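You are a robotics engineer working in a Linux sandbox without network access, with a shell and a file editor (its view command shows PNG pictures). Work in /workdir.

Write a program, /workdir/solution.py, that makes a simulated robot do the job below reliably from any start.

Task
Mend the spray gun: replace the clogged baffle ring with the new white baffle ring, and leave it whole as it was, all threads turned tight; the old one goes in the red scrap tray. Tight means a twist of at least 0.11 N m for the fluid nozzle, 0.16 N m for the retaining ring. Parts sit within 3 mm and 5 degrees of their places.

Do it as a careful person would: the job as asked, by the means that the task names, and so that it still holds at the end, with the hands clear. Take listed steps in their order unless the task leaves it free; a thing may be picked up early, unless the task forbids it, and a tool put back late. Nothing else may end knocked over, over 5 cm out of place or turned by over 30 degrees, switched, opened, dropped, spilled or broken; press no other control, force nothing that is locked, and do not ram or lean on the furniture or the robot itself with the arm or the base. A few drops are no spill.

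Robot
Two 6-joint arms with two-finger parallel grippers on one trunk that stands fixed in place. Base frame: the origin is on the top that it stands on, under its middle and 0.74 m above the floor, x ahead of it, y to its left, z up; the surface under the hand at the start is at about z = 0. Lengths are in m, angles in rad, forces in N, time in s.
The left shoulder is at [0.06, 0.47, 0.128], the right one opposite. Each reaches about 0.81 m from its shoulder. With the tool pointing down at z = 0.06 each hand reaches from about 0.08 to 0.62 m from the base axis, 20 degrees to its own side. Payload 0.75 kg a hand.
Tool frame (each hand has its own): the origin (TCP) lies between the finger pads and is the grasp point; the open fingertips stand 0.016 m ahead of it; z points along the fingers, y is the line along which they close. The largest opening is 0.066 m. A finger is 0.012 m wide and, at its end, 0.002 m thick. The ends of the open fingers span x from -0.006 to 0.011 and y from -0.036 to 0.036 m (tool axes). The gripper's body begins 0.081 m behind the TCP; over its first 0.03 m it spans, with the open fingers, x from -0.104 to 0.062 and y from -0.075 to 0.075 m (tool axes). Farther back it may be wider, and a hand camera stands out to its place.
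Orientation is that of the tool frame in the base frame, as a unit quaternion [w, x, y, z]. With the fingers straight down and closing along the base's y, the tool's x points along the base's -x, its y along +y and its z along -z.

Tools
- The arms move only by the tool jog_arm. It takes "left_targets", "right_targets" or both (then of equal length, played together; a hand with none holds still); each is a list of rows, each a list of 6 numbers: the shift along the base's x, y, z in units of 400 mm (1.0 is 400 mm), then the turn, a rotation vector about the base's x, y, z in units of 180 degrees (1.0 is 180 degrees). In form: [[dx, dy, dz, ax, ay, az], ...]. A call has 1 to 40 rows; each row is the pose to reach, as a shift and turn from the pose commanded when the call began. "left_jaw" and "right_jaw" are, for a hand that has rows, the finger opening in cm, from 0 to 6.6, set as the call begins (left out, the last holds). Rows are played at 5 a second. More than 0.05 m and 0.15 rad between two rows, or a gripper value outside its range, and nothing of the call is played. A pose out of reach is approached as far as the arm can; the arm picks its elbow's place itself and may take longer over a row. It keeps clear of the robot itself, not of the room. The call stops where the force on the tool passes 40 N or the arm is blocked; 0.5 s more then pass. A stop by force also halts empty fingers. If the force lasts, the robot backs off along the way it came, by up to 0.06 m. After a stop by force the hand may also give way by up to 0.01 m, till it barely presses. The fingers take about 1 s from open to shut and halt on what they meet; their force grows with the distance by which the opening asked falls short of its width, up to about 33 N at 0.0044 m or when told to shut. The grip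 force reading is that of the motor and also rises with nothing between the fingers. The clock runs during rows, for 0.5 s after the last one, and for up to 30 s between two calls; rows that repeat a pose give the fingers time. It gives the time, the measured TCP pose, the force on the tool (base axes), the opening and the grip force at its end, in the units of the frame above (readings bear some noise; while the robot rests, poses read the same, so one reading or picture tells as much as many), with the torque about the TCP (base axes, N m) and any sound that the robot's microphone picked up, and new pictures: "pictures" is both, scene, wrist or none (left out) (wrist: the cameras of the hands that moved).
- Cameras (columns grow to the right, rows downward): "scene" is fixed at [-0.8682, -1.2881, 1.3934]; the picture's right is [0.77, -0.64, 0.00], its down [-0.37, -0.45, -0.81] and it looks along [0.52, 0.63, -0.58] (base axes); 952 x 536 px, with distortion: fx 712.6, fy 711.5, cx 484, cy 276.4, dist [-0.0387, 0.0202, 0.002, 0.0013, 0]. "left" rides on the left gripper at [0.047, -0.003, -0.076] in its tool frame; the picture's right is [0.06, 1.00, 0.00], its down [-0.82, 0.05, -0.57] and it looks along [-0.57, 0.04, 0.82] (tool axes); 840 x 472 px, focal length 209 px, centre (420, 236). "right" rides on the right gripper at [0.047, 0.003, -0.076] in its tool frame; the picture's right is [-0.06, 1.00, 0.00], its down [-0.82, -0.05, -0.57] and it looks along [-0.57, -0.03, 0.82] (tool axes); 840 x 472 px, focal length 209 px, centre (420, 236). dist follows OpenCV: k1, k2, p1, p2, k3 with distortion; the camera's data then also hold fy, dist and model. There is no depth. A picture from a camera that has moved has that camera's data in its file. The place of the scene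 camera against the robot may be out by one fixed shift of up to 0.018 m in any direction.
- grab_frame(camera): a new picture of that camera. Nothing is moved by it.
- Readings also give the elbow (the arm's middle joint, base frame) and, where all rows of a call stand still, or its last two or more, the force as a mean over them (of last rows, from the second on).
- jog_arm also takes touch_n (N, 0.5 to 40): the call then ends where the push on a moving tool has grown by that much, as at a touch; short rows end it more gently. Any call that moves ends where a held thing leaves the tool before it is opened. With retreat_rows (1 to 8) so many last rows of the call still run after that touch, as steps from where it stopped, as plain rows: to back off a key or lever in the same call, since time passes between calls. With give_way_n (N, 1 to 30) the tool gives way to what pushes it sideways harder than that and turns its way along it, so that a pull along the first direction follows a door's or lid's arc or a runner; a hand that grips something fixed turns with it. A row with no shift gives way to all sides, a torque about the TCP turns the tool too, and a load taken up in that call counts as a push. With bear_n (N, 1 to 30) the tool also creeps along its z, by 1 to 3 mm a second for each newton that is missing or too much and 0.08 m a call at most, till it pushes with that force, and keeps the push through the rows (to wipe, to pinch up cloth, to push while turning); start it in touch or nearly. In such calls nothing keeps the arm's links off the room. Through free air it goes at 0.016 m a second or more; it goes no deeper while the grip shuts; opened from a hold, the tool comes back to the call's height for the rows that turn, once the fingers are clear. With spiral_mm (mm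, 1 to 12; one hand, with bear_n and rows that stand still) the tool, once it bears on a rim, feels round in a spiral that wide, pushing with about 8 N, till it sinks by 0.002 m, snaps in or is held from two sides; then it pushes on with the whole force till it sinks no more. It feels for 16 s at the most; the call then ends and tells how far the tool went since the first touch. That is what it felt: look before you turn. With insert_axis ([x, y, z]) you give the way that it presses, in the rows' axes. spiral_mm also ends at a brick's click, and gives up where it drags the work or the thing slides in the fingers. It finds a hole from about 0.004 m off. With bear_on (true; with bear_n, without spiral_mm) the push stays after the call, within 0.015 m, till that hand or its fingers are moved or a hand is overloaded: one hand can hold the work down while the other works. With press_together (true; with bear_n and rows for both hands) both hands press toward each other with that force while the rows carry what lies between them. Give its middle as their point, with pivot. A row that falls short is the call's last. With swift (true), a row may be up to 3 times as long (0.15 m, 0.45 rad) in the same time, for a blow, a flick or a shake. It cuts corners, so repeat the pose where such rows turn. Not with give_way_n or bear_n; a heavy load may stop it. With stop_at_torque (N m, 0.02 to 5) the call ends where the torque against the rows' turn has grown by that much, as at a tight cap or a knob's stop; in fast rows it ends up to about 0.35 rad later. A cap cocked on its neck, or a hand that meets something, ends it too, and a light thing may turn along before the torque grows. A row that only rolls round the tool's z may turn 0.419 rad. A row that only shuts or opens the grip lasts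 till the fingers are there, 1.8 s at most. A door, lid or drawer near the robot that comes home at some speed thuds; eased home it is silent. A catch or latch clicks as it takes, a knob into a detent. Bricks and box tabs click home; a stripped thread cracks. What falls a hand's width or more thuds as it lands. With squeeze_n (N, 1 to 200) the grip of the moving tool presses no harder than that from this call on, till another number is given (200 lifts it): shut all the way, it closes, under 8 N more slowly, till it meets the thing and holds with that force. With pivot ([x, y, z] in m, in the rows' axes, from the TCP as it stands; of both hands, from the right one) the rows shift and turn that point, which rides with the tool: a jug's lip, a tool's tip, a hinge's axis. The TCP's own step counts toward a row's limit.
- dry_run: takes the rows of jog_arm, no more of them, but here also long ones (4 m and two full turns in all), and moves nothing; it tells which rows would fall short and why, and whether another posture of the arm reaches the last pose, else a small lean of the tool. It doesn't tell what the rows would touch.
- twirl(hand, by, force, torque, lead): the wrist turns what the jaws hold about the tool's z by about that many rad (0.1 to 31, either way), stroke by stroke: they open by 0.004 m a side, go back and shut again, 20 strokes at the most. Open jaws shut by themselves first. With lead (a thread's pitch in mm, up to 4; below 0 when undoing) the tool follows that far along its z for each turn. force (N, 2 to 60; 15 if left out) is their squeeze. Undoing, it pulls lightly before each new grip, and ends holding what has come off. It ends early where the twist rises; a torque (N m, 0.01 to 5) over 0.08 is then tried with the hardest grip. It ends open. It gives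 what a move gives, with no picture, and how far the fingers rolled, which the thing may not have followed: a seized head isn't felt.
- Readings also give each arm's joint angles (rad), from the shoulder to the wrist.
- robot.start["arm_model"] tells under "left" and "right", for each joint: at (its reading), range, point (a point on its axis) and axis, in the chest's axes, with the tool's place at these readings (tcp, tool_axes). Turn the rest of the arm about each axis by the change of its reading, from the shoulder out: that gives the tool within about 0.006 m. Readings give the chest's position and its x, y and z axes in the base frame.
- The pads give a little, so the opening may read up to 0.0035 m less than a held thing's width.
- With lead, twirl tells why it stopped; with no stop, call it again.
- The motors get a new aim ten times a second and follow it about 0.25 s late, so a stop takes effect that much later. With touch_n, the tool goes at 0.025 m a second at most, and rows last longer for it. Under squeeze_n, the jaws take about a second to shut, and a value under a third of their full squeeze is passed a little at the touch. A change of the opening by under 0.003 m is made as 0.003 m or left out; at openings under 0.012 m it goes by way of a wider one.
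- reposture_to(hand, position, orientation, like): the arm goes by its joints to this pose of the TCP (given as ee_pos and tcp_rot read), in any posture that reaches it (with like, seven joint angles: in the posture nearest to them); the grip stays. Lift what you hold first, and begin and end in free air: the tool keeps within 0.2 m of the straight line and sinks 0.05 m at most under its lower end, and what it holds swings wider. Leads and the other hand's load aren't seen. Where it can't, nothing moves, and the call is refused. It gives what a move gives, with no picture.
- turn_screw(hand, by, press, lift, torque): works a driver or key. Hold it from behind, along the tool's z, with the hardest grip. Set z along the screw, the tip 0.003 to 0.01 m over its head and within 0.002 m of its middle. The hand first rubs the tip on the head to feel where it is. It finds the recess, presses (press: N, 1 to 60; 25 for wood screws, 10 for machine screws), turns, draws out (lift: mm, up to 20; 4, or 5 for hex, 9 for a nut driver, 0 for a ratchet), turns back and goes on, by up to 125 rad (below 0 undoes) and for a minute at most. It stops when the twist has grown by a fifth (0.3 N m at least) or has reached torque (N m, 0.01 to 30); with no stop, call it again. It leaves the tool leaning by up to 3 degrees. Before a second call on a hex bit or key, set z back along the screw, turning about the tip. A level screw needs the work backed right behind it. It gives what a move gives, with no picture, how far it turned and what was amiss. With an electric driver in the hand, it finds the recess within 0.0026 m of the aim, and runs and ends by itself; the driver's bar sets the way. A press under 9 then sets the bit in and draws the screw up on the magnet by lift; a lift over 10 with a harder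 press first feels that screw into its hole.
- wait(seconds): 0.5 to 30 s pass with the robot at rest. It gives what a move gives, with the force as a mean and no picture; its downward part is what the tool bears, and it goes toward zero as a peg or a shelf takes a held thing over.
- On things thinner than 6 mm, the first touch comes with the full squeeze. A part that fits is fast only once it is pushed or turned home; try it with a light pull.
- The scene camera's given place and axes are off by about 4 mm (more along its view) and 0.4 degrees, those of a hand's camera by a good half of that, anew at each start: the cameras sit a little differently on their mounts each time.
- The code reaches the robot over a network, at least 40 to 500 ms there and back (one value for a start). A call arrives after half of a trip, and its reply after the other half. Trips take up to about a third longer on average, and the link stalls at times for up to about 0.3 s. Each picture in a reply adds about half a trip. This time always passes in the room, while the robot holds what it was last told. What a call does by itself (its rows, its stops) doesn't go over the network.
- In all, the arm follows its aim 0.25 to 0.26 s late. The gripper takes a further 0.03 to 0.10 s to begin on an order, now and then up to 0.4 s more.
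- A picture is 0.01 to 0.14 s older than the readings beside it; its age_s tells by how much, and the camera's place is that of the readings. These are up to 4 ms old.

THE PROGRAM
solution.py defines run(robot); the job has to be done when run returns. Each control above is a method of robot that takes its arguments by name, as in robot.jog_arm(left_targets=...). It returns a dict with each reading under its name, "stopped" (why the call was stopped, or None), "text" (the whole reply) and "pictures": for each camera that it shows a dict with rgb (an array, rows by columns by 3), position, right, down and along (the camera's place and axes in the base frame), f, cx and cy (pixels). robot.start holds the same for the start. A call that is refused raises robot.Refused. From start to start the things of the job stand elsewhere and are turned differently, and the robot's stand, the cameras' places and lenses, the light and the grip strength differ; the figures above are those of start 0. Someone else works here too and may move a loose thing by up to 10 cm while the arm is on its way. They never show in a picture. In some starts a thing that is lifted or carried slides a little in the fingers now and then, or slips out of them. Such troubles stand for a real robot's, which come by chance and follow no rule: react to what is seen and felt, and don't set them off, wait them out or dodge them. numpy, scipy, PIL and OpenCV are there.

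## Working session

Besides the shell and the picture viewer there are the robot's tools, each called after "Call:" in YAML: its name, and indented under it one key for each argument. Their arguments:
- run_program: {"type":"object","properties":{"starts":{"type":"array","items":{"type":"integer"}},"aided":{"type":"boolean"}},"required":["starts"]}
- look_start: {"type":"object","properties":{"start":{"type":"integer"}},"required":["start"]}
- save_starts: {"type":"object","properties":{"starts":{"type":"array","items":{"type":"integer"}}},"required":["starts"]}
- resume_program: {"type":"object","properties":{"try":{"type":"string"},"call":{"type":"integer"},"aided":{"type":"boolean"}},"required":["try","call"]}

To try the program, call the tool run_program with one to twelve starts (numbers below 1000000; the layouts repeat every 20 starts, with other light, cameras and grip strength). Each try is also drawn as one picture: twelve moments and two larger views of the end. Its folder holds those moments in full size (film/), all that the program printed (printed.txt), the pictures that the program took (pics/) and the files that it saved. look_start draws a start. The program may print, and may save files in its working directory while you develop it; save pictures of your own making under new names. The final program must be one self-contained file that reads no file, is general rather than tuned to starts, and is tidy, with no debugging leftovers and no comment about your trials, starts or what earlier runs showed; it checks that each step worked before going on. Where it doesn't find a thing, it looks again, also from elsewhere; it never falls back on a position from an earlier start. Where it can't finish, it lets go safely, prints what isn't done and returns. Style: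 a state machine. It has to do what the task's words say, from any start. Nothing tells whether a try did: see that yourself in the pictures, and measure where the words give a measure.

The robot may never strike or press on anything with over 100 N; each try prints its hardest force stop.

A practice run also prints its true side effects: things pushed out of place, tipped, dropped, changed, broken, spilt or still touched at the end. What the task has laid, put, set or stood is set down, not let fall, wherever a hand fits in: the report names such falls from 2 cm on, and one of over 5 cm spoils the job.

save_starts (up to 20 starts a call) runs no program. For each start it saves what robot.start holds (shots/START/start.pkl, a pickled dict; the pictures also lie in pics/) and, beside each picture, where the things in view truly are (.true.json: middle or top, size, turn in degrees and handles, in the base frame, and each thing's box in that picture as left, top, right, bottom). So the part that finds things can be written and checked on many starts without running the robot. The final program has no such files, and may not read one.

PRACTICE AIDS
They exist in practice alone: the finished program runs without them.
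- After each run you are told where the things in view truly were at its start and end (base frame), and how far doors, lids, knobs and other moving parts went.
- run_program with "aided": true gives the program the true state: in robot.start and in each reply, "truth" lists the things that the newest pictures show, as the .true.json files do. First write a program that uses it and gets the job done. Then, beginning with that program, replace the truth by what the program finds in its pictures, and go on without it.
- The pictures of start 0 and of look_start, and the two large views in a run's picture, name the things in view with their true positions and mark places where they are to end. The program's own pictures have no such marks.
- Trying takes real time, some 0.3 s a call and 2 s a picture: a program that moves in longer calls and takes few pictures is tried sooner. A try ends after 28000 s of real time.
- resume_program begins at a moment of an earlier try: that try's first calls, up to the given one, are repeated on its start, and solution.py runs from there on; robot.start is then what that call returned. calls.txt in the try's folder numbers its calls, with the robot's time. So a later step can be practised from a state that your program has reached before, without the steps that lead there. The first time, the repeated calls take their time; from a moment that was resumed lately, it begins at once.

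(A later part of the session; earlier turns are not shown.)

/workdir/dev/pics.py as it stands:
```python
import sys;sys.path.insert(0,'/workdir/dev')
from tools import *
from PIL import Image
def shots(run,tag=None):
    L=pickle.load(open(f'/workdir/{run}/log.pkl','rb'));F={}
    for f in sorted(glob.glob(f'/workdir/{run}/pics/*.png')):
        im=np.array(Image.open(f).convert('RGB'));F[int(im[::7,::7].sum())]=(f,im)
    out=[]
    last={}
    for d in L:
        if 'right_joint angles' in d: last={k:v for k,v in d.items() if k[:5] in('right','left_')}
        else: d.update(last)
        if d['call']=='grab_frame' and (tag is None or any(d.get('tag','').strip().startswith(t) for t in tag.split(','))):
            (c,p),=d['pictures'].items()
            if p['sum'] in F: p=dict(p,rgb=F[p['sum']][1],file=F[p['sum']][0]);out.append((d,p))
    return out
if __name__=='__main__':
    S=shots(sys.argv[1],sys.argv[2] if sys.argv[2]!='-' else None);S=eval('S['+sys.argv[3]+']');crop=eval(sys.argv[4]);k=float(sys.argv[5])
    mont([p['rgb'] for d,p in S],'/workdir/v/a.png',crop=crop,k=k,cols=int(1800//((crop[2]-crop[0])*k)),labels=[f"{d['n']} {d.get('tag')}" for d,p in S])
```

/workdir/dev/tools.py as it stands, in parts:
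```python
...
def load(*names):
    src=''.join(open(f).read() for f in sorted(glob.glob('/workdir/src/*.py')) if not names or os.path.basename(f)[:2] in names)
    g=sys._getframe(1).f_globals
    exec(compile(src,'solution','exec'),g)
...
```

```bash
cd /workdir && cat src/50_shop.py
```

```text
# ---------------------------------------------------------------- workshop

PLAY = {FINE[0]: slack(0.15, 0.3, 1, 1), MEDIUM[0]: slack(1, 1, 3, 3), COARSE[0]: slack(3, 2, 12, 6)}


class Workshop:
    """The two hands, what is known of the things on the bench, and how to look at them."""

    CRUISE = 0.235
    LOOKOUTS = [(0.18, 0.12, 0), (0.18, 0.3, 0), (0.32, 0.2, 0), (0.2, 0.0, 60), (0.25, 0.25, 90), (0.1, 0.25, 0)]

    def __init__(self, robot):
        self.robot = robot
        self.right, self.left = self.hands = Hand(robot, 'right'), Hand(robot, 'left')
        self.bodies = {BENCH: Body([], Pose())}     # station or part: its body
        self.places = {}                            # part: its station, the hand that holds it, or None if lost

    def parts_at(self, place):
        return [part for part in self.places if self.places[part] is place]

    def note(self, part, place, pose):
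        self.places[part], self.bodies[part] = place, Body(part.solids, pose)

    def on_gun(self, z, yaw=0.0):
        return self.bodies[GUN].pose @ Pose.upright(0, 0, z, yaw)

    def support(self, point):
        """Where a part at a point of the bench would belong, and at what height it would lie."""
        for station in (BOARD, TRAY, GUN):
            plate, local = station.solids[0], self.bodies[station].pose.inv()(point)
            if station is BOARD and np.linalg.norm((local - PIN)[:2]) < 6 * MM:
                return BOARD, PIN[2]
            if (plate.low < local)[:2].all() and (local < plate.high)[:2].all():
                return BENCH if station is GUN else station, station.floor
        return BENCH, 0.0

    def clearance(self, part, point):
        """The room between a part at a point of the bench and the other small things there."""
        others = [(self.bodies[other].pose.t, other.radius) for other, place in self.places.items()
                  if other is not part and place in (BOARD, TRAY, BENCH)]
        if part is not NEW_BAFFLE:
            others.append((self.bodies[BOARD].pose(PIN), PIN_RADIUS))
        return min((np.linalg.norm((middle - point)[:2]) - radius - part.radius for middle, radius in others), default=1)

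    # -- looking

    def sight(self, hand, station):
        """Take a picture and place the station by it, with all that is on it. Over the bare bench,
        the nearest station, if in sight, serves to level the hand."""
        if station is BENCH:
            self.sight(hand, min((BOARD, TRAY, GUN), key=lambda near: np.linalg.norm(self.bodies[near].pose.t - hand.pose.t)))
            return True
        known = self.bodies[station].pose if station in self.bodies else None
        pose = hand.locate(hand.view(), station, known)
        if pose and known:
            pose = Pose.upright(*pose.t, known.yaw + wrap(pose.yaw - known.yaw, station.period))
            for part in self.parts_at(station):
                self.bodies[part].pose = pose @ known.inv() @ self.bodies[part].pose
        if pose:
            self.bodies[station] = Body(station.solids, pose)
        return pose is not None

    def lookouts(self, hand):
        """Take the hand to one place after another from which it sees its side of the bench."""
        mirror = 1 if hand is self.left else -1
        self.retire(self.left if hand is self.right else self.right)
        for x, y, heading in self.LOOKOUTS:
            pose = Pose(downward(-mirror * heading * DEG), [x, mirror * y, 0.27])
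            if hand.reach(pose) is not None:
                hand.glide(pose)
                yield

    def find(self, hand, station):
        """Look for a station from where the hand is, then from elsewhere."""
        if not any(self.sight(hand, station) for _ in itertools.chain([None], self.lookouts(hand))):
            raise Trouble(f'the {station.name} is not to be seen')

    def look(self, hand, focus=None, reaches=MEDIUM):
        """Correct the hand's pose against its station; measure the part in focus and tell if it is seen."""
        view, station = hand.view(), hand.station
        base, target = self.bodies[station], [self.bodies[focus]] if focus else []
        parts = self.parts_at(station)
        others = [self.bodies[part] for part in parts if part is not focus]
        if station is GUN:
            others.insert(0, Body(POST if parts else NECK, base.pose))
        else:
            others = [body.shadow() for body in others]
        fixed, veil = [base] + others, [body.shadow() for body in target]

        def fitted(bodies, schedule, start):
            prior = hand.read.nudged(hand.bearing) if reaches is FINE else hand.pose
            return view.fit(prior, hand.mount, PLAY[reaches[0]], bodies, schedule, start)

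        if reaches is FINE:
            tool = fitted(fixed + veil, FINE, hand.pose)
        else:
            options = []
            for start in (hand.pose, fitted([base] + [body.shadow() for body in others] + veil, reaches, hand.pose)):
                if station is GUN:
                    start = self.centre_head(view, start, hand.mount, others + target, reaches is COARSE)
                tool = fitted(fixed + (target if station is GUN else veil), MEDIUM[2:], start)
                options.append((sum(body.support for body in fixed + target) - 2 * len(options), base.seen(0.3, 10), tool))
            _, steady, tool = max(options, key=lambda option: option[0])
            if not steady and station is not BENCH:
                raise Trouble(f'the {station.name} is not where it was')
        seen = False
        if focus:
            body, before = target[0], target[0].pose
            self.aim_at(view, tool @ hand.mount, focus, fixed, reaches is FINE)
            closer = fitted(fixed + target, FINE, tool)
            seen, body.slack, body.prior = body.seen(0.4, 12), slack(), None
            tool, body.pose = (closer, body.pose) if seen else (tool, before)
        hand.error = tool.twist_from(hand.read)
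        if reaches is not FINE:
            hand.bearing = hand.error
        return seen

    @staticmethod
    def centre_head(view, tool, mount, head, wide):
        """The vice alone leaves the tilt in doubt: swing the tool about its foot till the head fits too."""
        for reach, step, span in [(slack(7, z=6), slack(0.4, z=3), 2)] * wide + [(slack(1.2), slack(0.2), 1)]:
            twist, score = view.search(tool @ mount, head, reach, step, span=span)
            if score > 0.2:
                tool = head[0].pose @ head[0].pose.nudged(twist).inv() @ tool
        return tool

    def aim_at(self, view, camera, part, others, fine):
        """Give a part its slack, and bring its outline close to where the picture shows it."""
        body, turn = self.bodies[part], bool(part.period) * (6 if fine else 21)
        if self.places[part] is GUN:
            body.pose = body.prior = Pose.upright(*self.on_gun(body.pose.t[2]).t, body.pose.yaw)
            body.slack = slack(0.5, turn, 0.2, 0.7 if fine else 2)
            reach = slack(0, turn, 0.5, 1.5 if fine else 6)
        else:
            body.slack = slack(0, turn, 3, 0.3)
            reach = slack(0, turn, 2 if fine else 10, 0)
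        twist, _ = view.search(camera, [body], reach, slack(1, 3, 0.5, 0.5), others)
        body.pose = body.pose.nudged(twist)

    def watch(self, hand, part, reaches=MEDIUM):
        """Look, and insist on seeing the part."""
        if not self.look(hand, part, reaches) and not self.look(hand, part, COARSE):
            if self.places[part] is not GUN:
                self.places[part] = None
            raise Trouble(f'the {part.name} is not where it was')

    def spot(self, hand, part):
        """Search the bench under the camera for a part, and note where it lies."""
        view, camera, guesses = hand.view(), hand.camera, []
        scenery = [self.bodies[GUN].shadow()]
        for tile in grid(slack(xy=150), slack(xy=30)):
            point = (camera.t + hand.pose.t) / 2 + tile[3:]
            body = Body(part.solids, Pose(t=[*point[:2], self.support(point)[1]]))
            twist, score = view.search(camera, [body], slack(xy=16), slack(xy=2), scenery, span=1.5)
            guesses.append((score, body.pose.nudged(twist).t))
        guesses = [guess for guess in guesses if self.clearance(part, guess[1]) > -8 * MM]
        fits = []
        for _, point in sorted(guesses, key=lambda guess: -guess[0])[:6]:
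            body = Body(part.solids, Pose(t=[*point[:2], self.support(point)[1]]), slack(0, 5 * bool(part.period), 3, 3))
            twist, _ = view.search(camera, [body], slack(0, part.period / 2 / DEG, 3), slack(1, 5, 0.75), scenery)
            body.pose = body.pose.nudged(twist)
            view.fit(hand.pose, hand.mount, slack(), [body] + scenery, FINE)
            if body.seen(0.5, 20):
                fits.append((body.support - 0.4 * body.edges, body.pose))
        if fits:
            pose = max(fits, key=lambda fit: fit[0])[1]
            place, z = self.support(pose.t)
            point = camera.t + (pose.t - camera.t) * (camera.t[2] - z) / (camera.t[2] - pose.t[2])
            self.note(part, place, Pose.upright(*point, pose.yaw))
        return bool(fits)

    def review(self, hand):
        """See that the parts at the hand's station are still in their places; look round for those that are not."""
        for part in self.parts_at(hand.station):
            if not self.look(hand, part, COARSE) and self.bodies[part].edges > 25 and not self.spot(hand, part):
                self.places[part] = None

    def seek(self, hand, part):
        """Search for a lost part: where it was last, then ever farther from there."""
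        last = self.bodies[part].pose
        if np.linalg.norm(last.t - self.on_gun(part.clear).t) < 0.08:
            self.visit_gun(hand, part)
            for z in np.arange(part.rest, part.clear, 10 * MM):
                self.note(part, GUN, Pose.upright(*self.on_gun(z).t, last.yaw))
                if self.look(hand, part, COARSE) and self.bodies[part].seen(0.55, 20):
                    return
            self.note(part, None, last)
        self.rise(hand)
        hand.jaws(0.066)
        points = [last.t + step[3:] for step in grid(slack(xy=360), slack(xy=90))]
        points = [point[:2] for point in points if 0.08 < point[0] < 0.38 and abs(point[1]) < 0.5]
        for point in sorted(points, key=lambda point: np.linalg.norm(point - last.t[:2])):
            poses = [Pose(downward(heading), [*point, z]) for z in (0.12, self.CRUISE)
                     for heading in np.roll([0.0, 90, -90], int(point.sum() / 0.09)) * DEG]
            for pose in [pose for pose in poses if self.ease(hand, pose) < 2 and not self.crowding(pose, RING)][:1]:
                self.rise(hand)
                hand.switch(BENCH)
                hand.glide(Pose(pose.R, [*point, self.CRUISE]))
                hand.glide(pose)
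                self.sight(hand, BENCH)
                if self.spot(hand, part):
                    return
        raise Trouble(f'the {part.name} is nowhere to be seen')

    # -- getting about

    def rise(self, hand):
        """Go straight up, out of harm's way, as far as the arm reaches."""
        for z in np.arange(self.CRUISE, hand.pose.t[2] + 0.015, -0.01):
            target = Pose(hand.pose.R, [*hand.pose.t[:2], z])
            joints = hand.reach(target)
            if joints is not None and joints[2] > 0.55:
                return hand.glide(target)

    def retire(self, hand):
        """Take a hand to its own side of the bench."""
        home = hand.shoulder * [0, 0.9, 0] + [0.25, 0, 0.29]
        if np.linalg.norm(hand.pose.t - home) > 0.04:
            self.rise(hand)
            hand.switch(None)
            hand.glide(Pose(downward(0), home))

    def visit(self, hand, station, vantage):
        """Go to the pose `vantage()` over a station, and take bearings there."""
        if hand.station is not station:
            if station is GUN:
                self.retire(self.left if hand is self.right else self.right)
            self.rise(hand)
            hand.switch(station)
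        elif np.linalg.norm((vantage().t - hand.pose.t)[:2]) > 0.01:
            self.rise(hand)
        for _ in range(3):
            hand.glide(vantage())
            self.find(hand, station)
            if np.linalg.norm(vantage().t - hand.pose.t) < 0.035:
                return
        raise Trouble(f'the {hand.side} hand does not get over the {station.name}')

    def ease(self, hand, pose):
        """What speaks against a tool pose: a stretched elbow or a wrist near its stops. Infinite out of reach."""
        joints = hand.reach(pose)
        if joints is None:
            return np.inf
        return 10 * (max(0, 0.8 - joints[2]) + max(0, abs(joints[5]) - 2.6) + max(0, joints[4] - 2.05))

    def strain_at_gun(self, hand, pose):
        """`ease`, and how badly the camera sees the vice: it is best seen to one side of the hand."""
        aslant = abs(wrap(pose.yaw - self.bodies[GUN].pose.yaw - np.pi))
        return self.ease(hand, pose) + abs(aslant - 90 * DEG) / (45 * DEG)

    def stance(self, hand, part):
        """The heading and the least lean with which a hand works on a part at the gun."""
        best = (np.inf,)
        for lean in np.array([0, 8, -8, 16, -16, 24, -24, 32, -32, 40, -40]) * DEG:
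            for heading in np.arange(0, 360, 15) * DEG if best[0] > abs(lean) / (8 * DEG) else []:
                pose = Pose(downward(heading, lean), self.on_gun(part.clear + 0.04).t)
                best = min(best, (self.strain_at_gun(hand, pose) + abs(lean) / (8 * DEG), heading, lean))
        if best[0] == np.inf:
            raise Trouble(f'the gun is out of reach for the {hand.side} arm')
        return best[1:]

    def visit_gun(self, hand, part):
        self.visit(hand, GUN, lambda: Pose(downward(*self.stance(hand, part)), self.on_gun(part.clear + 0.04).t))

    def crowding(self, pose, part):
        """How far the gripper at a pose cuts into a margin around the gun and the other parts."""
        half = part.width / 2 / MM + 7
        probes = [[3, half, 14, 4], [2, half + 6, -4, 10], [0, half + 14, -22, 16], [0, 65, -95, 15], [50, 0, -85, 20],
                  [-92, 0, -97, 16], [-55, 0, -97, 16]]
        probes = np.array(probes + [[x, -y, z, r] for x, y, z, r in probes[:4]]) * MM
        points = pose(probes[:, :3])
        gun = self.bodies[GUN].pose
        posts = [(gun([x * MM, 0, top * MM]), radius * MM)
                 for x, top, radius in [(0, 191, 25), (22, 125, 22), (-40, 112, 20), (-82, 112, 50), (-130, 95, 22)]]
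        posts += [(self.bodies[other].pose([0, 0, other.height]), other.radius)
                  for other, place in self.places.items() if other is not part and place in (BOARD, TRAY, BENCH)]
        posts.append((self.bodies[BOARD].pose(PIN + UP * 7 * MM), PIN_RADIUS * (part is not NEW_BAFFLE)))
        clear = min((np.maximum(np.linalg.norm((points - top)[:, :2], axis=1) - radius, points[:, 2] - top[2])
                     - probes[:, 3]).min() for top, radius in posts)
        return max(0, 12 * MM - clear) / (3 * MM)
```

```bash
cd /workdir && cat src/60_job.py; cat dev/b.sh dev/h2.py dev/sub.py
```

```text
# --------------------------------------------------------------------- job

class Job(Workshop):
    """The steps of the job. Each first sees whether it is still needed, so it can be begun again."""

    CARRY_N, TURN_N = 25, 200           # squeeze
    STROKE = 2.6                        # the wrist rolls this far to either side of its middle

    def survey(self):
        for hand in self.hands:
            hand.anchor(Pose(downward(0), hand.read.t))
            hand.jaws(0.066)
            if not any(hand.calibrate() for _ in itertools.chain([None], self.lookouts(hand))):
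                raise Trouble(f'the {hand.side} camera does not show its fingers')
        self.find(self.right, GUN)
        self.find(self.right, BOARD)
        self.retire(self.left)
        self.find(self.left, TRAY)
        for part in (OLD_BAFFLE, NOZZLE, CAP, RING):
            self.note(part, GUN, self.on_gun(part.home))
        self.visit(self.right, BOARD, lambda: Pose(downward(0), self.bodies[BOARD].pose.t + UP * 0.2))
        board = self.bodies[BOARD]
        self.right.glide(Pose(downward(0), board.pose.t + UP * 0.12))
        self.look(self.right, reaches=COARSE)
        view = self.right.view()
        ends = view.project(self.right.camera.inv()(board.pose([PIN, PIN * [-1, -1, 1]])))
        wood = view.sample(cv2.blur(view.material('wood'), (9, 9)), ends[None])[0]
        board.pose = board.pose @ Pose.upright(0, 0, 0, np.pi * wood.argmin())
        self.note(NEW_BAFFLE, BOARD, board.pose @ Pose(t=PIN))
        self.review(self.right)

    # -- grasping and setting down

    def grip(self, hand, part, squeeze):
        hand.jaws(0, squeeze)
        if not -2.8 * MM < hand.gap - part.width < 2 * MM:
            hand.jaws(part.width + 14 * MM)
            raise Trouble(f'the fingers did not shut on the {part.name}')

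    def pick(self, hand, part):
        """Take a part from where it is and lift it clear."""
        place = self.places[part]
        if place is hand:
            return
        if place is GUN:
            self.visit_gun(hand, part)
            heading, lean = self.stance(hand, part)
        else:
            lean = self.stance(hand, part)[1] if part is not OLD_BAFFLE else 0.0
            heading = self.grasp_heading(hand, part, lean)
            self.visit(hand, place, lambda: Pose(downward(heading, lean), [*self.bodies[part].pose.t[:2], 0.2]))

        def grasp(lift):
            return Pose.upright(*self.bodies[part].pose.t + UP * lift, heading) @ part.grasp(lean)

        hand.jaws(part.width + 16 * MM)
        if place is not GUN:
            hand.glide(grasp(0.06))
        if place is BENCH:
            self.spot(hand, part)
        self.watch(hand, part, COARSE)
        for lift in (22 * MM, 10 * MM, 0):
            hand.settle(grasp(lift), 2.5 if lift else 1.2)
            self.watch(hand, part)
        hand.settle(grasp(0))
        self.grip(hand, part, self.CARRY_N)
        body = self.bodies[part]
        hand.hold(part.solids, body.pose)
        self.places[part] = hand
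        start = hand.pose
        for lift in np.arange(4 * MM, (part.clear - body.pose.t[2] if place is GUN else 8 * MM) + 6 * MM, 6 * MM):
            hand.trim(start.shifted(UP * lift))
            if hand.pose.t[2] < start.t[2] + lift - 10 * MM:
                self.release(hand, part)
                raise Trouble(f'the {part.name} is stuck')
        self.check_grip(hand, part)

    def grasp_heading(self, hand, part, lean):
        """The heading for taking a part off the board: clear of its neighbours, and fit for the gun."""
        pose = self.bodies[part].pose

        def cost(heading):
            tool = Pose.upright(*pose.t, heading) @ part.grasp(lean)
            total = self.crowding(tool, part) + self.ease(hand, tool) + 0.2 * abs(wrap(heading - 0.7))
            if part.period:
                total += self.placing(hand, part, tool.inv() @ pose)[0]
            return total

        return min(np.arange(0, 360, 15) * DEG, key=cost)

    def placing(self, hand, part, inside):
        """The best of the turns that a held part may have on the gun, as (cost, turn)."""
        return min((self.strain_at_gun(hand, self.on_gun(part.clear + 0.015, yaw) @ inside.inv())
                    + bool(part.period and yaw), yaw) for yaw in np.arange(0, 2 * np.pi, part.period or 15 * DEG))

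    def check_grip(self, hand, part):
        if abs(hand.gap - part.width) > 4 * MM:
            raise Trouble(f'the {part.name} is no longer between the fingers')
        self.bodies[part].pose = hand.pose @ hand.held.pose

    def release(self, hand, part):
        pose = hand.pose @ hand.held.pose
        hand.jaws(part.width + 14 * MM)
        hand.held = None
        self.note(part, hand.station, Pose.upright(*pose.t, pose.yaw))

    def free_spot(self, part, station):
        """A place in a station's frame with room for a part, as near to its usual one as may be."""
        spots = [step[3:] for step in grid([0, 0, 0, 0.085, 0.03, 0], [1, 1, 1, 0.017, 0.015, 1])] if station is BOARD else []
        usual = np.array([part.spot, 0, 0])

        def cost(spot):
            return np.linalg.norm(spot - usual) + 20 * max(0, 10 * MM - self.clearance(part, self.bodies[station].pose(spot)))

        return min([usual] + spots, key=cost) + UP * station.floor

    def set_down(self, hand, part, station):
        """Lower the held part onto the floor of a station."""
        def over(lift, yaw):
            return self.bodies[station].pose @ Pose.upright(*spot + UP * lift, yaw) @ hand.held.pose.inv()

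        def cost(yaw):
            tool = over(0, yaw)
            awkward = abs(np.cos(tool.yaw - self.bodies[TRAY].pose.yaw)) if station is TRAY else 0.2 * abs(wrap(tool.yaw - 0.7))
            return self.crowding(tool, part) + self.ease(hand, tool) + awkward

        spot = self.free_spot(part, station)
        turn = min(np.arange(0, 360, 15) * DEG, key=cost)
        self.visit(hand, station, lambda: Pose(over(0, turn).R, [*over(0, turn).t[:2], 0.2]))
        self.check_grip(hand, part)
        hand.glide(over(0.06, turn))
        self.look(hand, reaches=COARSE)
        self.review(hand)
        if (spot != self.free_spot(part, station)).any():
            raise Trouble(f'the place for the {part.name} is taken')
        hand.settle(over(0.015, turn), 3)
        self.look(hand)
        for lift in (8 * MM, 3 * MM):
            hand.trim(over(lift, turn))
        self.look(hand, reaches=FINE)
        hand.trim(over(-1.5 * MM, turn), learn=0)
        self.check_grip(hand, part)
        self.release(hand, part)
        body = self.bodies[part]
        body.pose = Pose.upright(*body.pose.t[:2], station.floor, body.pose.yaw)
        hand.glide(hand.pose.shifted(UP * 0.04))
        self.watch(hand, part)

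    def put_away(self, part, station):
        """Lift a part off the gun and set it down on the board or in the tray."""
        hand = self.left if station is TRAY else self.right
        if self.places[part] is None:
            self.seek(hand, part)
        if self.places[part] is not station:
            self.pick(hand, part)
            self.set_down(hand, part, station)

    def fit(self, part):
        """Put a part onto the gun's head."""
        hand = self.right
        if self.places[part] is None:
            self.seek(hand, part)
        if self.places[part] is GUN and self.bodies[part].pose.t[2] < part.rest + 3 * MM:
            return
        self.pick(hand, part)
        yaw = self.placing(hand, part, hand.held.pose)[1]

        def over(z):
            return self.on_gun(z, yaw) @ hand.held.pose.inv()

        def height():
            return (hand.pose @ hand.held.pose).t[2]

        self.visit(hand, GUN, lambda: over(part.clear + 0.02))
        self.check_grip(hand, part)
        self.look(hand, reaches=COARSE)
        for _ in range(4):
            hand.settle(over(part.clear + 5 * MM), 2)
            self.look(hand)
            for _ in range(4):
                hand.settle(over(part.clear))
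                self.look(hand, reaches=FINE)
                if hand.miss(over(part.clear)) < 1.6:
                    break
            self.check_grip(hand, part)
            catches = 0
            while height() > part.rest + MM and catches < 4:
                before = height()
                hand.trim(over(max(before - 4 * MM, part.rest - 2 * MM)), learn=0)
                self.look(hand, reaches=FINE)
                if height() > before - 1.5 * MM:
                    hand.stir(over(height() - 2 * MM), (1 + 0.5 * catches) * MM)
                    self.look(hand, reaches=FINE)
                catches = catches + 1 if height() > before - 1.5 * MM else 0
            if height() < part.rest + 2.5 * MM:
                self.release(hand, part)
                self.watch(hand, part)
                return
            for z in np.arange(height() + 4 * MM, part.clear, 6 * MM):
                hand.trim(over(z))
        raise Trouble(f'the {part.name} does not go onto the gun')

    # -- threads

    def turner(self, part):
        """Bring the hand that can stand straight over the gun to a threaded part."""
        pose = Pose(downward(0), self.on_gun(0.185).t)
        hand = min(self.hands, key=lambda hand: self.ease(hand, pose) + 0.3 * (hand is self.left))
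        if hand.station is not GUN:
            self.visit_gun(hand, part)
        hand.jaws(part.width + 14 * MM)
        self.watch(hand, part, COARSE)
        return hand

    def take_hold(self, hand, part, tips, wrist):
        """Shut the fingers on a part on the gun, with their tips at a height, the wrist at an angle
        and the wrist's axis on the gun's."""
        def centred(lift=0.0):
            return Pose(downward(hand.pose.yaw), self.on_gun(tips + 16 * MM + lift).t)

        if hand.pose.t[2] > centred(0.015).t[2]:
            hand.glide(centred(0.012))
            self.watch(hand, part)
        hand.roll(wrist - hand.joints[5])
        self.watch(hand, part)
        for _ in range(3):
            hand.settle(centred())
            self.watch(hand, part, FINE)
            if hand.miss(centred()) < 1.8:
                break
        self.grip(hand, part, self.TURN_N)

    def take_thread(self, hand, part, wrist):
        self.take_hold(hand, part, self.bodies[part].pose.t[2] + part.tip, wrist)

    def unscrew(self, part):
        """Turn a part till it has risen off its thread, and a little more."""
        if self.places[part] is not GUN:
            return
        hand = self.turner(part)
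        for _ in range(9):
            before = self.bodies[part].pose.t[2]
            self.take_thread(hand, part, self.STROKE)
            hand.roll(-2 * self.STROKE)
            hand.jaws(part.width + 14 * MM)
            self.watch(hand, part)
            if part.rest - 2 * MM < self.bodies[part].pose.t[2] < before + 0.45 * MM:
                return
        raise Trouble(f'the {part.name} does not come loose')

    def tighten(self, part):
        """Screw a part down in short steps till the twist is well over what counts as tight."""
        hand, efforts = self.turner(part), []
        for _ in range(9):
            self.take_thread(hand, part, -self.STROKE)
            hand.roll(0.05, press=2 * MM)
            twists = [0.0]
            while hand.joints[5] < self.STROKE and min(twists[-2:]) < 1.55 * part.tight:
                hand.roll(0.04 if twists[-1] > 0.045 else 0.13)
                efforts.append(hand.effort())
                twists.append(efforts[-1] - min(np.median(efforts), 0.06))
            hand.roll(-0.02)
            hand.jaws(part.width + 14 * MM)
            self.watch(hand, part)
            if np.sort(twists)[-3:].mean() > 1.3 * part.tight:
                if self.bodies[part].pose.t[2] > part.home + 2.5 * MM:
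                    raise Trouble(f'the {part.name} binds before it is home')
                return
        raise Trouble(f'the {part.name} does not get tight')

    def askew(self, part):
        return wrap(self.bodies[part].pose.yaw - self.bodies[GUN].pose.yaw, part.period)

    def align(self, part):
        """Turn a part that lies loose on the gun till it stands as the head had it."""
        hand = next((hand for hand in self.hands if hand.station is GUN), None) or self.turner(part)
        for _ in range(5):
            self.watch(hand, part)
            if abs(self.askew(part)) < 2 * DEG:
                return
            tips = part.home + part.tip
            if self.places[RING] is GUN:
                tips = self.bodies[RING].pose.t[2] + RING.height + 4 * MM
            hand = self.turner(RING if self.places[RING] is GUN else part)
            self.take_hold(hand, part, tips, np.clip(hand.joints[5], -2.4, 2.4))
            hand.roll(self.askew(part))
            hand.jaws(RING.width + 14 * MM)
        raise Trouble(f'the {part.name} does not stay straight')

    def loosen(self, part):
        hand = self.turner(part)
        self.take_thread(hand, part, self.STROKE)
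        hand.roll(-np.pi)
        hand.jaws(part.width + 14 * MM)

    def check_cap(self):
        self.watch(self.turner(RING), CAP)
        if abs(self.askew(CAP)) > 4 * DEG:
            raise Trouble(f'the {CAP.name} has turned along with the ring')

    def finish(self):
        for hand in self.hands:
            self.retire(hand)

    def recover(self):
        """Get the hands free, and note what they no longer hold."""
        for hand in self.hands:
            hand.play([hand.aim])
            for part in self.parts_at(hand):
                if abs(hand.gap - part.width) > 4 * MM:
                    self.places[part] = hand.held = None
            if not hand.held:
                hand.jaws(min(0.066, hand.gap + 14 * MM))
            self.rise(hand)
            if hand.adrift:
                hand.anchor(hand.read)
            hand.switch(None)


# name: (step, its arguments, the next state, the state to go back to after trouble)
STATES = {
    'find the things': (Job.survey, (), 'unscrew the ring', 'find the things'),
    'unscrew the ring': (Job.unscrew, (RING,), 'take off the ring', 'unscrew the ring'),
    'take off the ring': (Job.put_away, (RING, BOARD), 'take off the cap', 'unscrew the ring'),
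    'take off the cap': (Job.put_away, (CAP, BOARD), 'unscrew the nozzle', 'take off the cap'),
    'unscrew the nozzle': (Job.unscrew, (NOZZLE,), 'take off the nozzle', 'unscrew the nozzle'),
    'take off the nozzle': (Job.put_away, (NOZZLE, BOARD), 'scrap the old baffle', 'unscrew the nozzle'),
    'scrap the old baffle': (Job.put_away, (OLD_BAFFLE, TRAY), 'fit the new baffle', 'scrap the old baffle'),
    'fit the new baffle': (Job.fit, (NEW_BAFFLE,), 'align the new baffle', 'fit the new baffle'),
    'align the new baffle': (Job.align, (NEW_BAFFLE,), 'fit the nozzle', 'fit the new baffle'),
    'fit the nozzle': (Job.fit, (NOZZLE,), 'tighten the nozzle', 'fit the nozzle'),
    'tighten the nozzle': (Job.tighten, (NOZZLE,), 'fit the cap', 'fit the nozzle'),
    'fit the cap': (Job.fit, (CAP,), 'fit the ring', 'fit the cap'),
    'fit the ring': (Job.fit, (RING,), 'align the cap', 'fit the ring'),
    'align the cap': (Job.align, (CAP,), 'tighten the ring', 'fit the ring'),
    'tighten the ring': (Job.tighten, (RING,), 'check the cap', 'fit the ring'),
    'check the cap': (Job.check_cap, (), 'clear the hands', 'loosen the ring'),
    'loosen the ring': (Job.loosen, (RING,), 'align the cap', 'loosen the ring'),
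    'clear the hands': (Job.finish, (), None, 'clear the hands'),
}
#!/bin/bash
# b.sh [RUN CALL] [extra python]
cd /workdir; cat src/[1-6]* dev/h2.py > solution.py
if [ -n "$2" ]; then python3 -c "
import pickle,glob
m=pickle.load(open(glob.glob('runs/$1*/marks.pkl')[0],'rb'));print('STATE=',($2,m[$2]))" >> solution.py; shift; shift; fi
echo "$1" >> solution.py; python3 -m py_compile solution.py


# ---- dev harness
import pickle as _pickle, io as _io, sys as _sys, traceback as _tb, time as _time
np.set_printoptions(precision=1,suppress=True,linewidth=220)
U=np.r_[[DEG]*3,[MM]*3]
class Recorder:
    def __init__(s, robot, n0=0):
        s._r = robot; s.Refused = robot.Refused; s.start = robot.start; s.log = []; s.n = n0; s.truth={}; s.pic=None
        s._keep('start', {}, robot.start)
    def _keep(s, name, kw, rep):
        d = {k: v for k, v in rep.items() if k not in('pictures','text')}
        d['pictures'] = {c: {k: v for k, v in p.items() if k != 'rgb'} for c, p in (rep.get('pictures') or {}).items()}
        for c, p in (rep.get('pictures') or {}).items():
            d['pictures'][c]['sum'] = int(np.asarray(p['rgb'])[::7, ::7].sum()); s.pic=d
        d['call'] = name; d['args'] = kw; d['n'] = s.n
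        for t in rep.get('truth') or []:
            if 'centre' in t:
                old=s.truth.get(t['name']);t['n']=s.n
                if old and JOB and 'tilt' in t:
                    part=next((p for p in JOB.places if _TN.get(p.name,p.name)==t['name']),None);w=JOB.places.get(part);t['w']=id(w)
                    if not isinstance(w,Hand) and old.get('w',id(w))==id(w) and (np.linalg.norm(np.subtract(old['centre'],t['centre']))>.005 or abs(t['tilt']-old['tilt'])>12): note('MOVED',t['name'],old['centre'],'->',t['centre'],old['yaw'],t['yaw'],'tilt',t['tilt'],'since',old['n'])
                    if isinstance(w,Hand) and w.held and name=='grab_frame' and np.linalg.norm((w.pose@w.held.pose)([0,0,part.height/2])-t['centre'])>.03: note('SLIPPED',t['name'],t['centre'],'tilt',t['tilt'])
                s.truth[t['name']]=t
        if rep.get('sound') and 'none' not in str(rep['sound']).lower(): note('SOUND',rep['sound'])
        s.log.append(d)
    def __getattr__(s, name):
        f = getattr(s._r, name)
        def g(**kw):
            rep = f(**kw); s.n += 1; s._keep(name, kw, rep); return rep
        return g
REC=JOB=None;TRACE=[];NOTES=[]
def trace(*a): TRACE.append(f'{REC.n if REC else 0:4d} '+' '.join(map(str,a)))
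def note(*a): trace(*a);NOTES.append(TRACE[-1])
def _consts():
    c={k:v for k,v in globals().items() if isinstance(v,(Part,Station,type)) and getattr(v,'__module__',None)==Pose.__module__}
    c.update({k+'.s':v.solids for k,v in list(c.items()) if isinstance(v,(Part,Station))});c['REC']=REC;return c
def dump(o):
    ids={id(v):k for k,v in _consts().items()};f=_io.BytesIO();p=_pickle.Pickler(f);p.persistent_id=lambda x:ids.get(id(x));p.dump(o);return f.getvalue()
def undump(b):
    u=_pickle.Unpickler(_io.BytesIO(b));u.persistent_load=_consts().__getitem__;return u.load()
_TN={'air cap':'brass air cap'}
def _name(b): 
    return next((k for k,v in globals().items() if isinstance(v,(Part,Station)) and v.solids is b.solids),'NECK' if b.solids in (NECK,POST) else None)
def _truth(part):
    t=REC.truth.get(_TN.get(part.name,part.name))
    return f" true {np.array(t['centre'][:2])*1000} z{t['foot_top_z'][0]*1000:.0f} y{t['yaw']:.0f} t{t['tilt']}" if t and t['n']==REC.n else ''
_fit=View.fit
def _fit2(self,tool,mount,ts,bodies,reaches,start=None):
    out=_fit(self,tool,mount,ts,bodies,reaches,start);Workshop.last=[(_name(b),b.pose.R,b.pose.t,b.support,b.edges) for b in bodies if _name(b)];return out
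View.fit=_fit2
def _record(job,hand,tag,extra=''):
    held=next((p for p,w in job.places.items() if w is hand),None);st=hand.station;B=job.bodies
    d=REC.pic;W=hand.pose;M=hand.mount
    cn={id(v):k for k,v in _consts().items()}
    d.update(tag=tag,state=job.dev_state,fit=(W.R,W.t,M.R,M.t),gap=hand.gap,bodies=[(cn[id(k)],b.pose.R,b.pose.t) for k,b in B.items() if k is st or job.places.get(k) is st],held=hand.held and (cn[id(held)],hand.held.pose.R,hand.held.pose.t))
    s=f'{hand.side[0]} {tag} {extra}'
    if st in B:
        rel=B[st].pose.inv()@W;s+=f' rel{rel.t/MM} h{W.yaw/DEG:.0f} '+' '.join(f'{n[:3]}{a:.0f}/{b:.0f}' for n,_,_,a,b in Workshop.last if b)
        if hand.held:
            p=rel@hand.held.pose;s+=f' | held{p.t/MM} tl{p.R[:2,2]/DEG} in{hand.held.pose.t/MM} {hand.held.support:.0f}/{hand.held.edges:.0f}'+(f' y{wrap(p.yaw,np.pi)/DEG:.1f}' if held is CAP else '')+_truth(held)
    trace(s)
_look=Workshop.look
def _look2(self,hand,focus=None,reaches=MEDIUM):
    ok='FAIL'
    try: ok=bool(_look(self,hand,focus,reaches));return ok
    finally:
        _record(self,hand,'look%d'%reaches[0],ok if focus or ok=='FAIL' else '')
        if focus:
            REC.pic['focus']=_name(self.bodies[focus])
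            p=self.bodies[hand.station].pose.inv()@self.bodies[focus].pose;TRACE[-1]+=f' | {focus.name.split()[-1]}{p.t/MM}'+(f' y{wrap(p.yaw,focus.period)/DEG:.1f}' if focus.period else '')+_truth(focus)
            if ok is not True: NOTES.append(TRACE[-1])
Workshop.look=_look2
_sight=Workshop.sight
def _sight2(self,hand,station):
    if station is BENCH: return _sight(self,hand,station)
    ok=_sight(self,hand,station);b=self.bodies.get(station);Workshop.last=[]
    _record(self,hand,'sight',f'{station.name} {ok} {b and b.pose.t[:2]/MM} {b and round(b.pose.yaw/DEG)} err{hand.error/U}');return ok
Workshop.sight=_sight2
_spot=Workshop.spot
def _spot2(self,hand,part):
    ok=_spot(self,hand,part);_record(self,hand,'spot',f'{part.name} {ok} {self.bodies[part].pose.t/MM}'+_truth(part));NOTES.append(TRACE[-1]);return ok
Workshop.spot=_spot2
_grip=Job.grip
def _grip2(self,hand,part,sq):
    try: _grip(self,hand,part,sq)
    finally: trace('grip',part.name,'%.1f'%(hand.gap/MM))
Job.grip=_grip2
_stir=Arm.stir
def _stir2(self,t,r): trace('stir',r/MM);_stir(self,t,r)
Arm.stir=_stir2
_eff=Arm.effort
def _eff2(self):
    e=_eff(self)
    if ' eff' not in TRACE[-1]: trace('eff')
    TRACE[-1]+=' %.0f'%(e*100);return e
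Arm.effort=_eff2
def run(robot):
    global REC,JOB
    st=globals().get('STATE');marks={}
    REC=Recorder(robot,st[0] if st else 0)
    if st:
        job,state=undump(st[1])
        for h in job.hands: h.bearing=h.error;h.adrift=False
    else: job,state=Job(REC),'find the things'
    JOB=job;troubles=0;t0=_time.process_time()
    try:
        while state and state!=globals().get('STOP'):
            job.dev_state=state;marks[REC.n]=dump((job,state));trace('==',state)
            step,args,nxt,back=STATES[state]
            try: globals().get('HOOK',lambda *a:0)(job,state);step(job,*args);state=nxt
            except (Trouble,robot.Refused) as e:
                note('TROUBLE',state,':',e);troubles+=1
                if troubles>globals().get('TROUBLES',0): break
                job.recover();state=back
        else: job.dev_state=state;marks[REC.n]=dump((job,state))
    except Exception: note(_tb.format_exc()[-900:])
    finally:
        _pickle.dump(REC.log,open('log.pkl','wb'));_pickle.dump(marks,open('marks.pkl','wb'));open('trace.txt','w').write('\n'.join(TRACE)+'\n')
        print('\n'.join(x[:200] for x in NOTES[:4]+NOTES[4:][-3:]));print('END',state,REC.n,'cpu %.0f'%(_time.process_time()-t0))
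def sub(p,*pairs):
    p='/workdir/'+p;s=open(p).read()
    for a,b in pairs:
        if isinstance(a,tuple):
            i=s.index(a[0]);j=s.index(a[1],i) if a[1] else len(s);s=s[:i]+b+s[j:]
        else:
            assert a in s,a
            s=s.replace(a,b)
    open(p,'w').write(s)
```

```bash
cd /workdir && ls runs | tail -12; ls shots | head -30; python3 -c "
import pickle,numpy as np,glob
np.set_printoptions(precision=3,suppress=True,linewidth=200)
s=pickle.load(open(sorted(glob.glob('shots/*/start.pkl'))[0],'rb'))
for side in ('left','right'):
    m=s['arm_model'][side]
    for k in ('at','range','point','axis','tcp','tool_axes'): print(side,k,np.array(m[k]).round(3).tolist())
"; cat dev/ov2.py dev/rp.py dev/tl.py
```

```text
029_start0
029_start3
029_start4
029_start6
030_start0
030_start1
030_start15
030_start2
030_start3
030_start4
030_start6
030_start7
0
1
10
11
12
13
14
15
16
17
18
19
2
3
4
5
6
7
8
9
left at [1.068, 0.499, 0.0, 0.585, 0.001, 2.073, 1.064]
left range [[-3.054, 3.054], [-1.815, 1.222], [0.0, 0.0], [0.035, 3.107], [-3.054, 3.054], [-1.833, 2.199], [-3.054, 3.054]]
left point [[0.06, 0.47, -0.048], [0.06, 0.47, 0.0], [0.06, 0.47, 0.0], [0.154, 0.298, 0.235], [0.239, 0.144, 0.329], [0.282, 0.066, 0.375], [0.281, 0.067, 0.271]]
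left axis [[0.0, 0.0, -1.0], [0.876, 0.481, 0.0], [0.0, 0.0, 0.0], [0.876, 0.481, 0.0], [-0.426, 0.775, -0.468], [0.877, 0.481, -0.001], [0.008, -0.013, 1.0]]
left tcp [0.28, 0.069, 0.176]
left tool_axes [[-1.0, 0.004, 0.007], [0.004, 1.0, 0.013], [-0.007, 0.013, -1.0]]
right at [0.873, 0.127, 0.0, 1.153, -0.0, 1.877, 0.868]
right range [[-3.054, 3.054], [-1.815, 1.222], [0.0, 0.0], [0.035, 3.107], [-3.054, 3.054], [-1.833, 2.199], [-3.054, 3.054]]
right point [[0.06, -0.47, -0.048], [0.06, -0.47, 0.0], [0.06, -0.47, 0.0], [0.122, -0.396, 0.29], [0.245, -0.249, 0.348], [0.307, -0.176, 0.376], [0.306, -0.177, 0.272]]
right axis [[0.0, 0.0, 1.0], [-0.766, 0.642, 0.0], [0.0, 0.0, 0.0], [-0.766, 0.642, 0.0], [0.616, 0.734, 0.287], [-0.766, 0.642, -0.0], [-0.01, -0.012, -1.0]]
right tcp [0.305, -0.178, 0.176]
right tool_axes [[-1.0, -0.005, 0.009], [-0.005, 1.0, -0.012], [-0.009, -0.012, -1.0]]
import sys;sys.path.insert(0,'/workdir/dev')
from pics import *
load('10','20','30')
# ov2.py RUN n0 n1 [crop] [k]
run=glob.glob(f'/workdir/runs/{sys.argv[1]}*')[0][9:];ns=eval(sys.argv[2])
crop=eval(sys.argv[3]) if len(sys.argv)>3 else (200,0,640,280);k=int(sys.argv[4]) if len(sys.argv)>4 else 2
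ims=[];lab=[]
for d,p in shots(run):
    if d['n'] not in ns: continue
    v=View(p)
    if 'fit' in d and len(sys.argv)<6:
        W=Pose(*d['fit'][:2]);M=Pose(*d['fit'][2:]);v.cover_fingers(M,d['gap'])
        B=[Body(eval(n).solids,Pose(R,t)) for n,R,t in d['bodies']]
        B+=[Body(NECK if len(d['bodies'])==1 else POST,Pose(R,t)) for n,R,t in d['bodies'] if n=='GUN']
        if d['held']: B.append(Body(eval(d['held'][0]).solids,W@Pose(*d['held'][1:])))
        ims.append(draw(v,W@M,B,crop=crop,k=k))
    else: ims.append(draw(v,Pose(),[],crop=crop,k=k))
    lab.append(f"{d['n']} {d.get('tag')}")
mont(ims,'/workdir/v/a.png',cols=max(1,1800//((crop[2]-crop[0])*k)),labels=lab)
# rp.py RUN n0 n1 : replay the looks with the present sources, starting from the recorded state before n0
import sys;sys.path.insert(0,'/workdir/dev')
from pics import *
G=globals()
for f in sorted(glob.glob('/workdir/src/[1-6]*'))+['/workdir/dev/h2.py']: exec(open(f).read(),G)
run_=glob.glob(f'/workdir/runs/{sys.argv[1]}*')[0][9:];n0,n1=int(sys.argv[2]),int(sys.argv[3])
S=[(d,p) for d,p in shots(run_) if 'fit' in d]
class Fake:
    n=0;truth={};pic={}
    def grab_frame(s,camera): return {'pictures':{camera:s.p}}
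REC=Fake()
marks=pickle.load(open(f'/workdir/{run_}/marks.pkl','rb'))
job,_=undump(marks[max(k for k in marks if k<=n0)])
i=next(k for k,(d,p) in enumerate(S) if d['n']>=n0)
def restore(d,full):
    side=list(d['pictures'])[0];h=getattr(job,side);h.robot=REC;h.take(d)
    if full:
        h.error=h.bearing=Pose(*d['fit'][:2]).twist_from(h.read);h.mount=Pose(*d['fit'][2:])
        st=next(eval(n) for n,_,_ in d['bodies'] if isinstance(eval(n),Station));h.station=st
        for k in list(job.places):
            if job.places[k] in (st,h): job.places[k]=None
        for n,R,t in d['bodies']:
            o=eval(n);job.bodies[o]=Body(o.solids,Pose(R,t))
            if o is not st: job.places[o]=st
        h.held=None
        if d['held']:
            o=eval(d['held'][0]);job.places[o]=h;h.held=Body(o.solids,Pose(*d['held'][1:]),[0,1.5*DEG,2*DEG,1.5*MM,.4*MM,1.2*MM]);h.held.prior=h.held.pose
    return h
restore(S[i-1][0],True);ims=[];lab=[]
for d,p in S[i:]:
    if d['n']>n1: break
    REC.n=d['n'];REC.p=p;REC.pic={};REC.truth={t['name']:dict(t,n=d['n']) for t in d.get('truth') or [] if 'centre' in t}
    h=restore(d,False)
    try:
        if d['tag']=='sight': job.sight(h,h.station)
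        else: job.look(h,eval(d.get('focus') or 'None'),{'look3':FINE,'look8':MEDIUM,'look16':COARSE}[d['tag']])
    except Trouble as e: trace('TROUBLE',e)
    if len(sys.argv)>4 and d['n'] in eval(sys.argv[4]):
        v=h.view();B=[b for k,b in job.bodies.items() if k is h.station or job.places.get(k) is h.station]
        if h.station is GUN: B.append(Body(POST if len(B)>1 else NECK,job.bodies[GUN].pose))
        ims.append(draw(v,h.camera,B,crop=eval(sys.argv[5]) if len(sys.argv)>5 else (270,60,570,280),k=3));lab.append(str(d['n']))
print('\n'.join(t[:230] for t in TRACE))
if ims: mont(ims,'/workdir/v/a.png',cols=2,labels=lab)
import pickle,sys,glob,numpy as np
L=pickle.load(open(glob.glob(f'/workdir/runs/{sys.argv[1]}*/log.pkl')[0],'rb'));last=None;n0=int(sys.argv[3]) if len(sys.argv)>3 else 0;n1=int(sys.argv[4]) if len(sys.argv)>4 else 1e9
for d in L:
    if 'right_ee_pos' in d: P=d['right_ee_pos'],d['left_ee_pos'],d['right_finger_gap']
    for t in d.get('truth') or []:
        if sys.argv[2] in t['name'] and 'centre' in t and n0<=d['n']<=n1:
            k=(t['centre'],t['yaw'],t.get('tilt'))
            if k!=last: print(d['n'],d['call'][:4],k,P[0],P[2],'prev',prev if last else '')
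            last=k;prev=d['n']
```

```bash
cd /workdir && python3 -c "
import pickle,numpy as np
np.set_printoptions(precision=3,suppress=True,linewidth=200)
L=pickle.load(open('runs/030_start2/log.pkl','rb'))
for d in L:
    if 764<=d['n']<=776 and d['call']=='jog_arm':
        r=np.array(d['args'].get('right_targets',[[0]*6]))
        print(d['n'],len(r),(r[-1]*[400,400,400,180,180,180]).round(1),np.array(d['right_ee_pos']),d['right_wrist_force'],d['right_wrist_torque'],np.array(d['right_joint angles']),d['stopped'],d['time'])
"; grep -n "^ 7[4-7][0-9]" runs/030_start2/trace.txt | cut -c1-210 | tail -22
```

```text
764 6 [ 0.   0.1 -2.6 -0.4  0.1 -0.1] [ 0.142 -0.069  0.171] [-0.5, -2.9, -1.0] [0.17, 0.08, -0.03] [ 1.396  0.169  0.     1.546 -0.058  1.408  1.646] None 1200.0
766 29 [-0.3 -0.3  0.5  1.2 -0.1  0.3] [ 0.142 -0.069  0.17 ] [0.3, 2.3, 1.1] [-0.35, -0.09, -0.05] [ 1.395  0.161  0.     1.564 -0.056  1.386  1.639] None 1206.8
768 6 [-0.   0.1 -3.1 -0.6  0.1  0.1] [ 0.143 -0.069  0.169] [0.5, 3.6, 2.7] [-0.29, 0.18, -0.03] [ 1.395  0.162  0.     1.564 -0.056  1.386  1.639] None 1208.9
770 29 [-0.1 -0.4  0.6  0.5 -0.1 -0.1] [ 0.143 -0.068  0.167] [1.4, 10.2, 3.5] [-0.34, -0.01, -0.01] [ 1.395  0.162  0.     1.571 -0.056  1.375  1.637] None 1215.6
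772 6 [ 0.1  0.4 -3.5 -0.5  0.1 -0. ] [ 0.142 -0.07   0.164] [0.1, 1.6, 0.7] [-0.06, 0.24, 0.02] [ 1.393  0.168  0.     1.571 -0.052  1.382  1.639] stopped in row 4 (right hand): the force on the tool passed its limit at 40 N (the readings are from after the stop); the commanded pose is now the measured one 1217.3
773 1 [0. 0. 0. 0. 0. 0.] [ 0.142 -0.07   0.165] [1.2, 0.8, 0.1] [0.06, 0.21, 0.0] [ 1.393  0.168  0.     1.571 -0.052  1.382  1.639] None 1218.2
774 6 [-0.4 -2.  73.2  0.   0.   0. ] [ 0.142 -0.07   0.237] [1.2, 3.1, 0.7] [-0.16, 0.13, 0.02] [ 1.393  0.152  0.     1.351 -0.052  1.618  1.625] None 1220.0
776 1 [0 0 0 0 0 0] [ 0.142 -0.07   0.235] [0.4, 0.5, 3.4] [-0.01, 0.01, -0.01] [ 1.393  0.155  0.     1.351 -0.051  1.618  1.625] None 1221.6
240: 751 r look3  rel[ -0.3   3.  176.3] h-14 GUN58/86 NOZ8/16 CAP36/41 | held[ -0.   -0.3 156.2] tl[0.3 0. ] in[ 3.5 -0.2 20.1] 59/80 true [142. -78.] z156 y120 t1
241: 753 r look3  rel[ -0.3   3.  176.4] h-14 GUN59/86 NOZ11/16 CAP39/43 | held[ -0.1  -0.2 156.2] tl[ 0.3 -0. ] in[ 3.5 -0.2 20.1] 59/80 true [142. -78.] z156 y120 t1
242: 753 stir 1.5
243: 755 r look3  rel[ -0.4   3.1 176.4] h-14 GUN57/87 NOZ14/16 CAP35/42 | held[ -0.1  -0.2 156.3] tl[0.1 0.1] in[ 3.5 -0.2 20.1] 60/80 true [142. -78.] z156 y120 t1
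244: 757 r look3  rel[ -0.3   2.9 176.6] h-14 GUN58/86 NOZ9/16 CAP34/43 | held[  0.   -0.5 156.6] tl[0.1 0.3] in[ 3.6 -0.2 20. ] 59/79 true [142. -78.] z157 y120 t1
245: 757 stir 2.0
246: 759 r look3  rel[ -0.3   3.6 174.3] h-14 GUN61/90 NOZ12/16 CAP35/40 | held[  0.    0.4 154.2] tl[ 0.1 -0.1] in[ 3.5 -0.2 20.1] 48/79 true [142. -78.] z154 y120 t1
247: 761 r look3  rel[ -0.3   3.4 171.4] h-14 GUN57/88 NOZ9/16 CAP33/35 | held[  0.1   0.3 151. ] tl[-0.4 -0.3] in[ 3.5 -0.2 20.4] 45/80 true [142. -78.] z151 y120 t1
248: 763 r look3  rel[ -0.3   3.3 168.8] h-14 GUN55/86 NOZ8/16 CAP29/32 | held[  0.2   0.4 148.2] tl[-0.8 -0.6] in[ 3.3 -0.1 20.5] 39/80 true [142. -78.] z148 y120 t1
249: 765 r look3  rel[ -0.3   3.3 168.6] h-14 GUN56/86 NOZ9/16 CAP28/31 | held[  0.2   0.1 148.3] tl[-0.9 -0.2] in[ 3.6 -0.1 20.2] 37/80 true [142. -78.] z148 y120 t1
250: 765 stir 1.0
251: 767 r look3  rel[ -0.4   3.3 167.2] h-14 GUN56/85 NOZ7/16 CAP30/33 | held[ -0.1  -0.  146.9] tl[-0.  0.] in[ 3.6 -0.1 20.2] 37/80 true [142. -78.] z147 y120 t1
252: 769 r look3  rel[ -0.4   3.3 166.6] h-14 GUN57/85 NOZ9/16 CAP27/32 | held[ -0.1  -0.  146.3] tl[-0.2  0. ] in[ 3.6 -0.1 20.2] 37/80 true [142. -78.] z146 y120 t1
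253: 769 stir 1.5
254: 771 r look3  rel[ -0.6   3.6 164.3] h-14 GUN55/83 NOZ4/12 CAP21/28 | held[ -0.4   0.2 144. ] tl[0.  0.1] in[ 3.6 -0.1 20.2] 37/80 true [142. -78.] z144 y120 t1
255: 772 TROUBLE fit the ring : the right arm was stopped: stopped in row 4 (right hand): the force on the tool passed its limit at 40 N (the readings are from after the stop); the commanded pose is now the mea
256: 774 MOVED spray gun vice [0.15, -0.024, 0.083] -> [0.147, -0.036, 0.083] -106.0 -106.0 tilt 0 since 773
257: 774 MOVED white baffle ring [0.141, -0.079, 0.149] -> [0.138, -0.091, 0.149] -106.0 -106.0 tilt 0 since 773
258: 774 MOVED brass air cap [0.141, -0.079, 0.172] -> [0.139, -0.087, 0.177] -113.0 -113.0 tilt 14 since 773
259: 774 MOVED fluid nozzle [0.142, -0.079, 0.167] -> [0.138, -0.091, 0.167] -52.0 -52.0 tilt 0 since 773
260: 777 == fit the ring
261: 779 r sight spray gun True [136.1 -84.5] -106 err[-2.9  2.9 -0.   0.   0.  -3.5] rel[-17.4  -5.7 234.8] h166  | held[-17.   -2.3 210.9] tl[-1.2 -0.3] in[ 3.6  0.  23.9] 57/81 true [141. -77.] z212 y-58 t0
```

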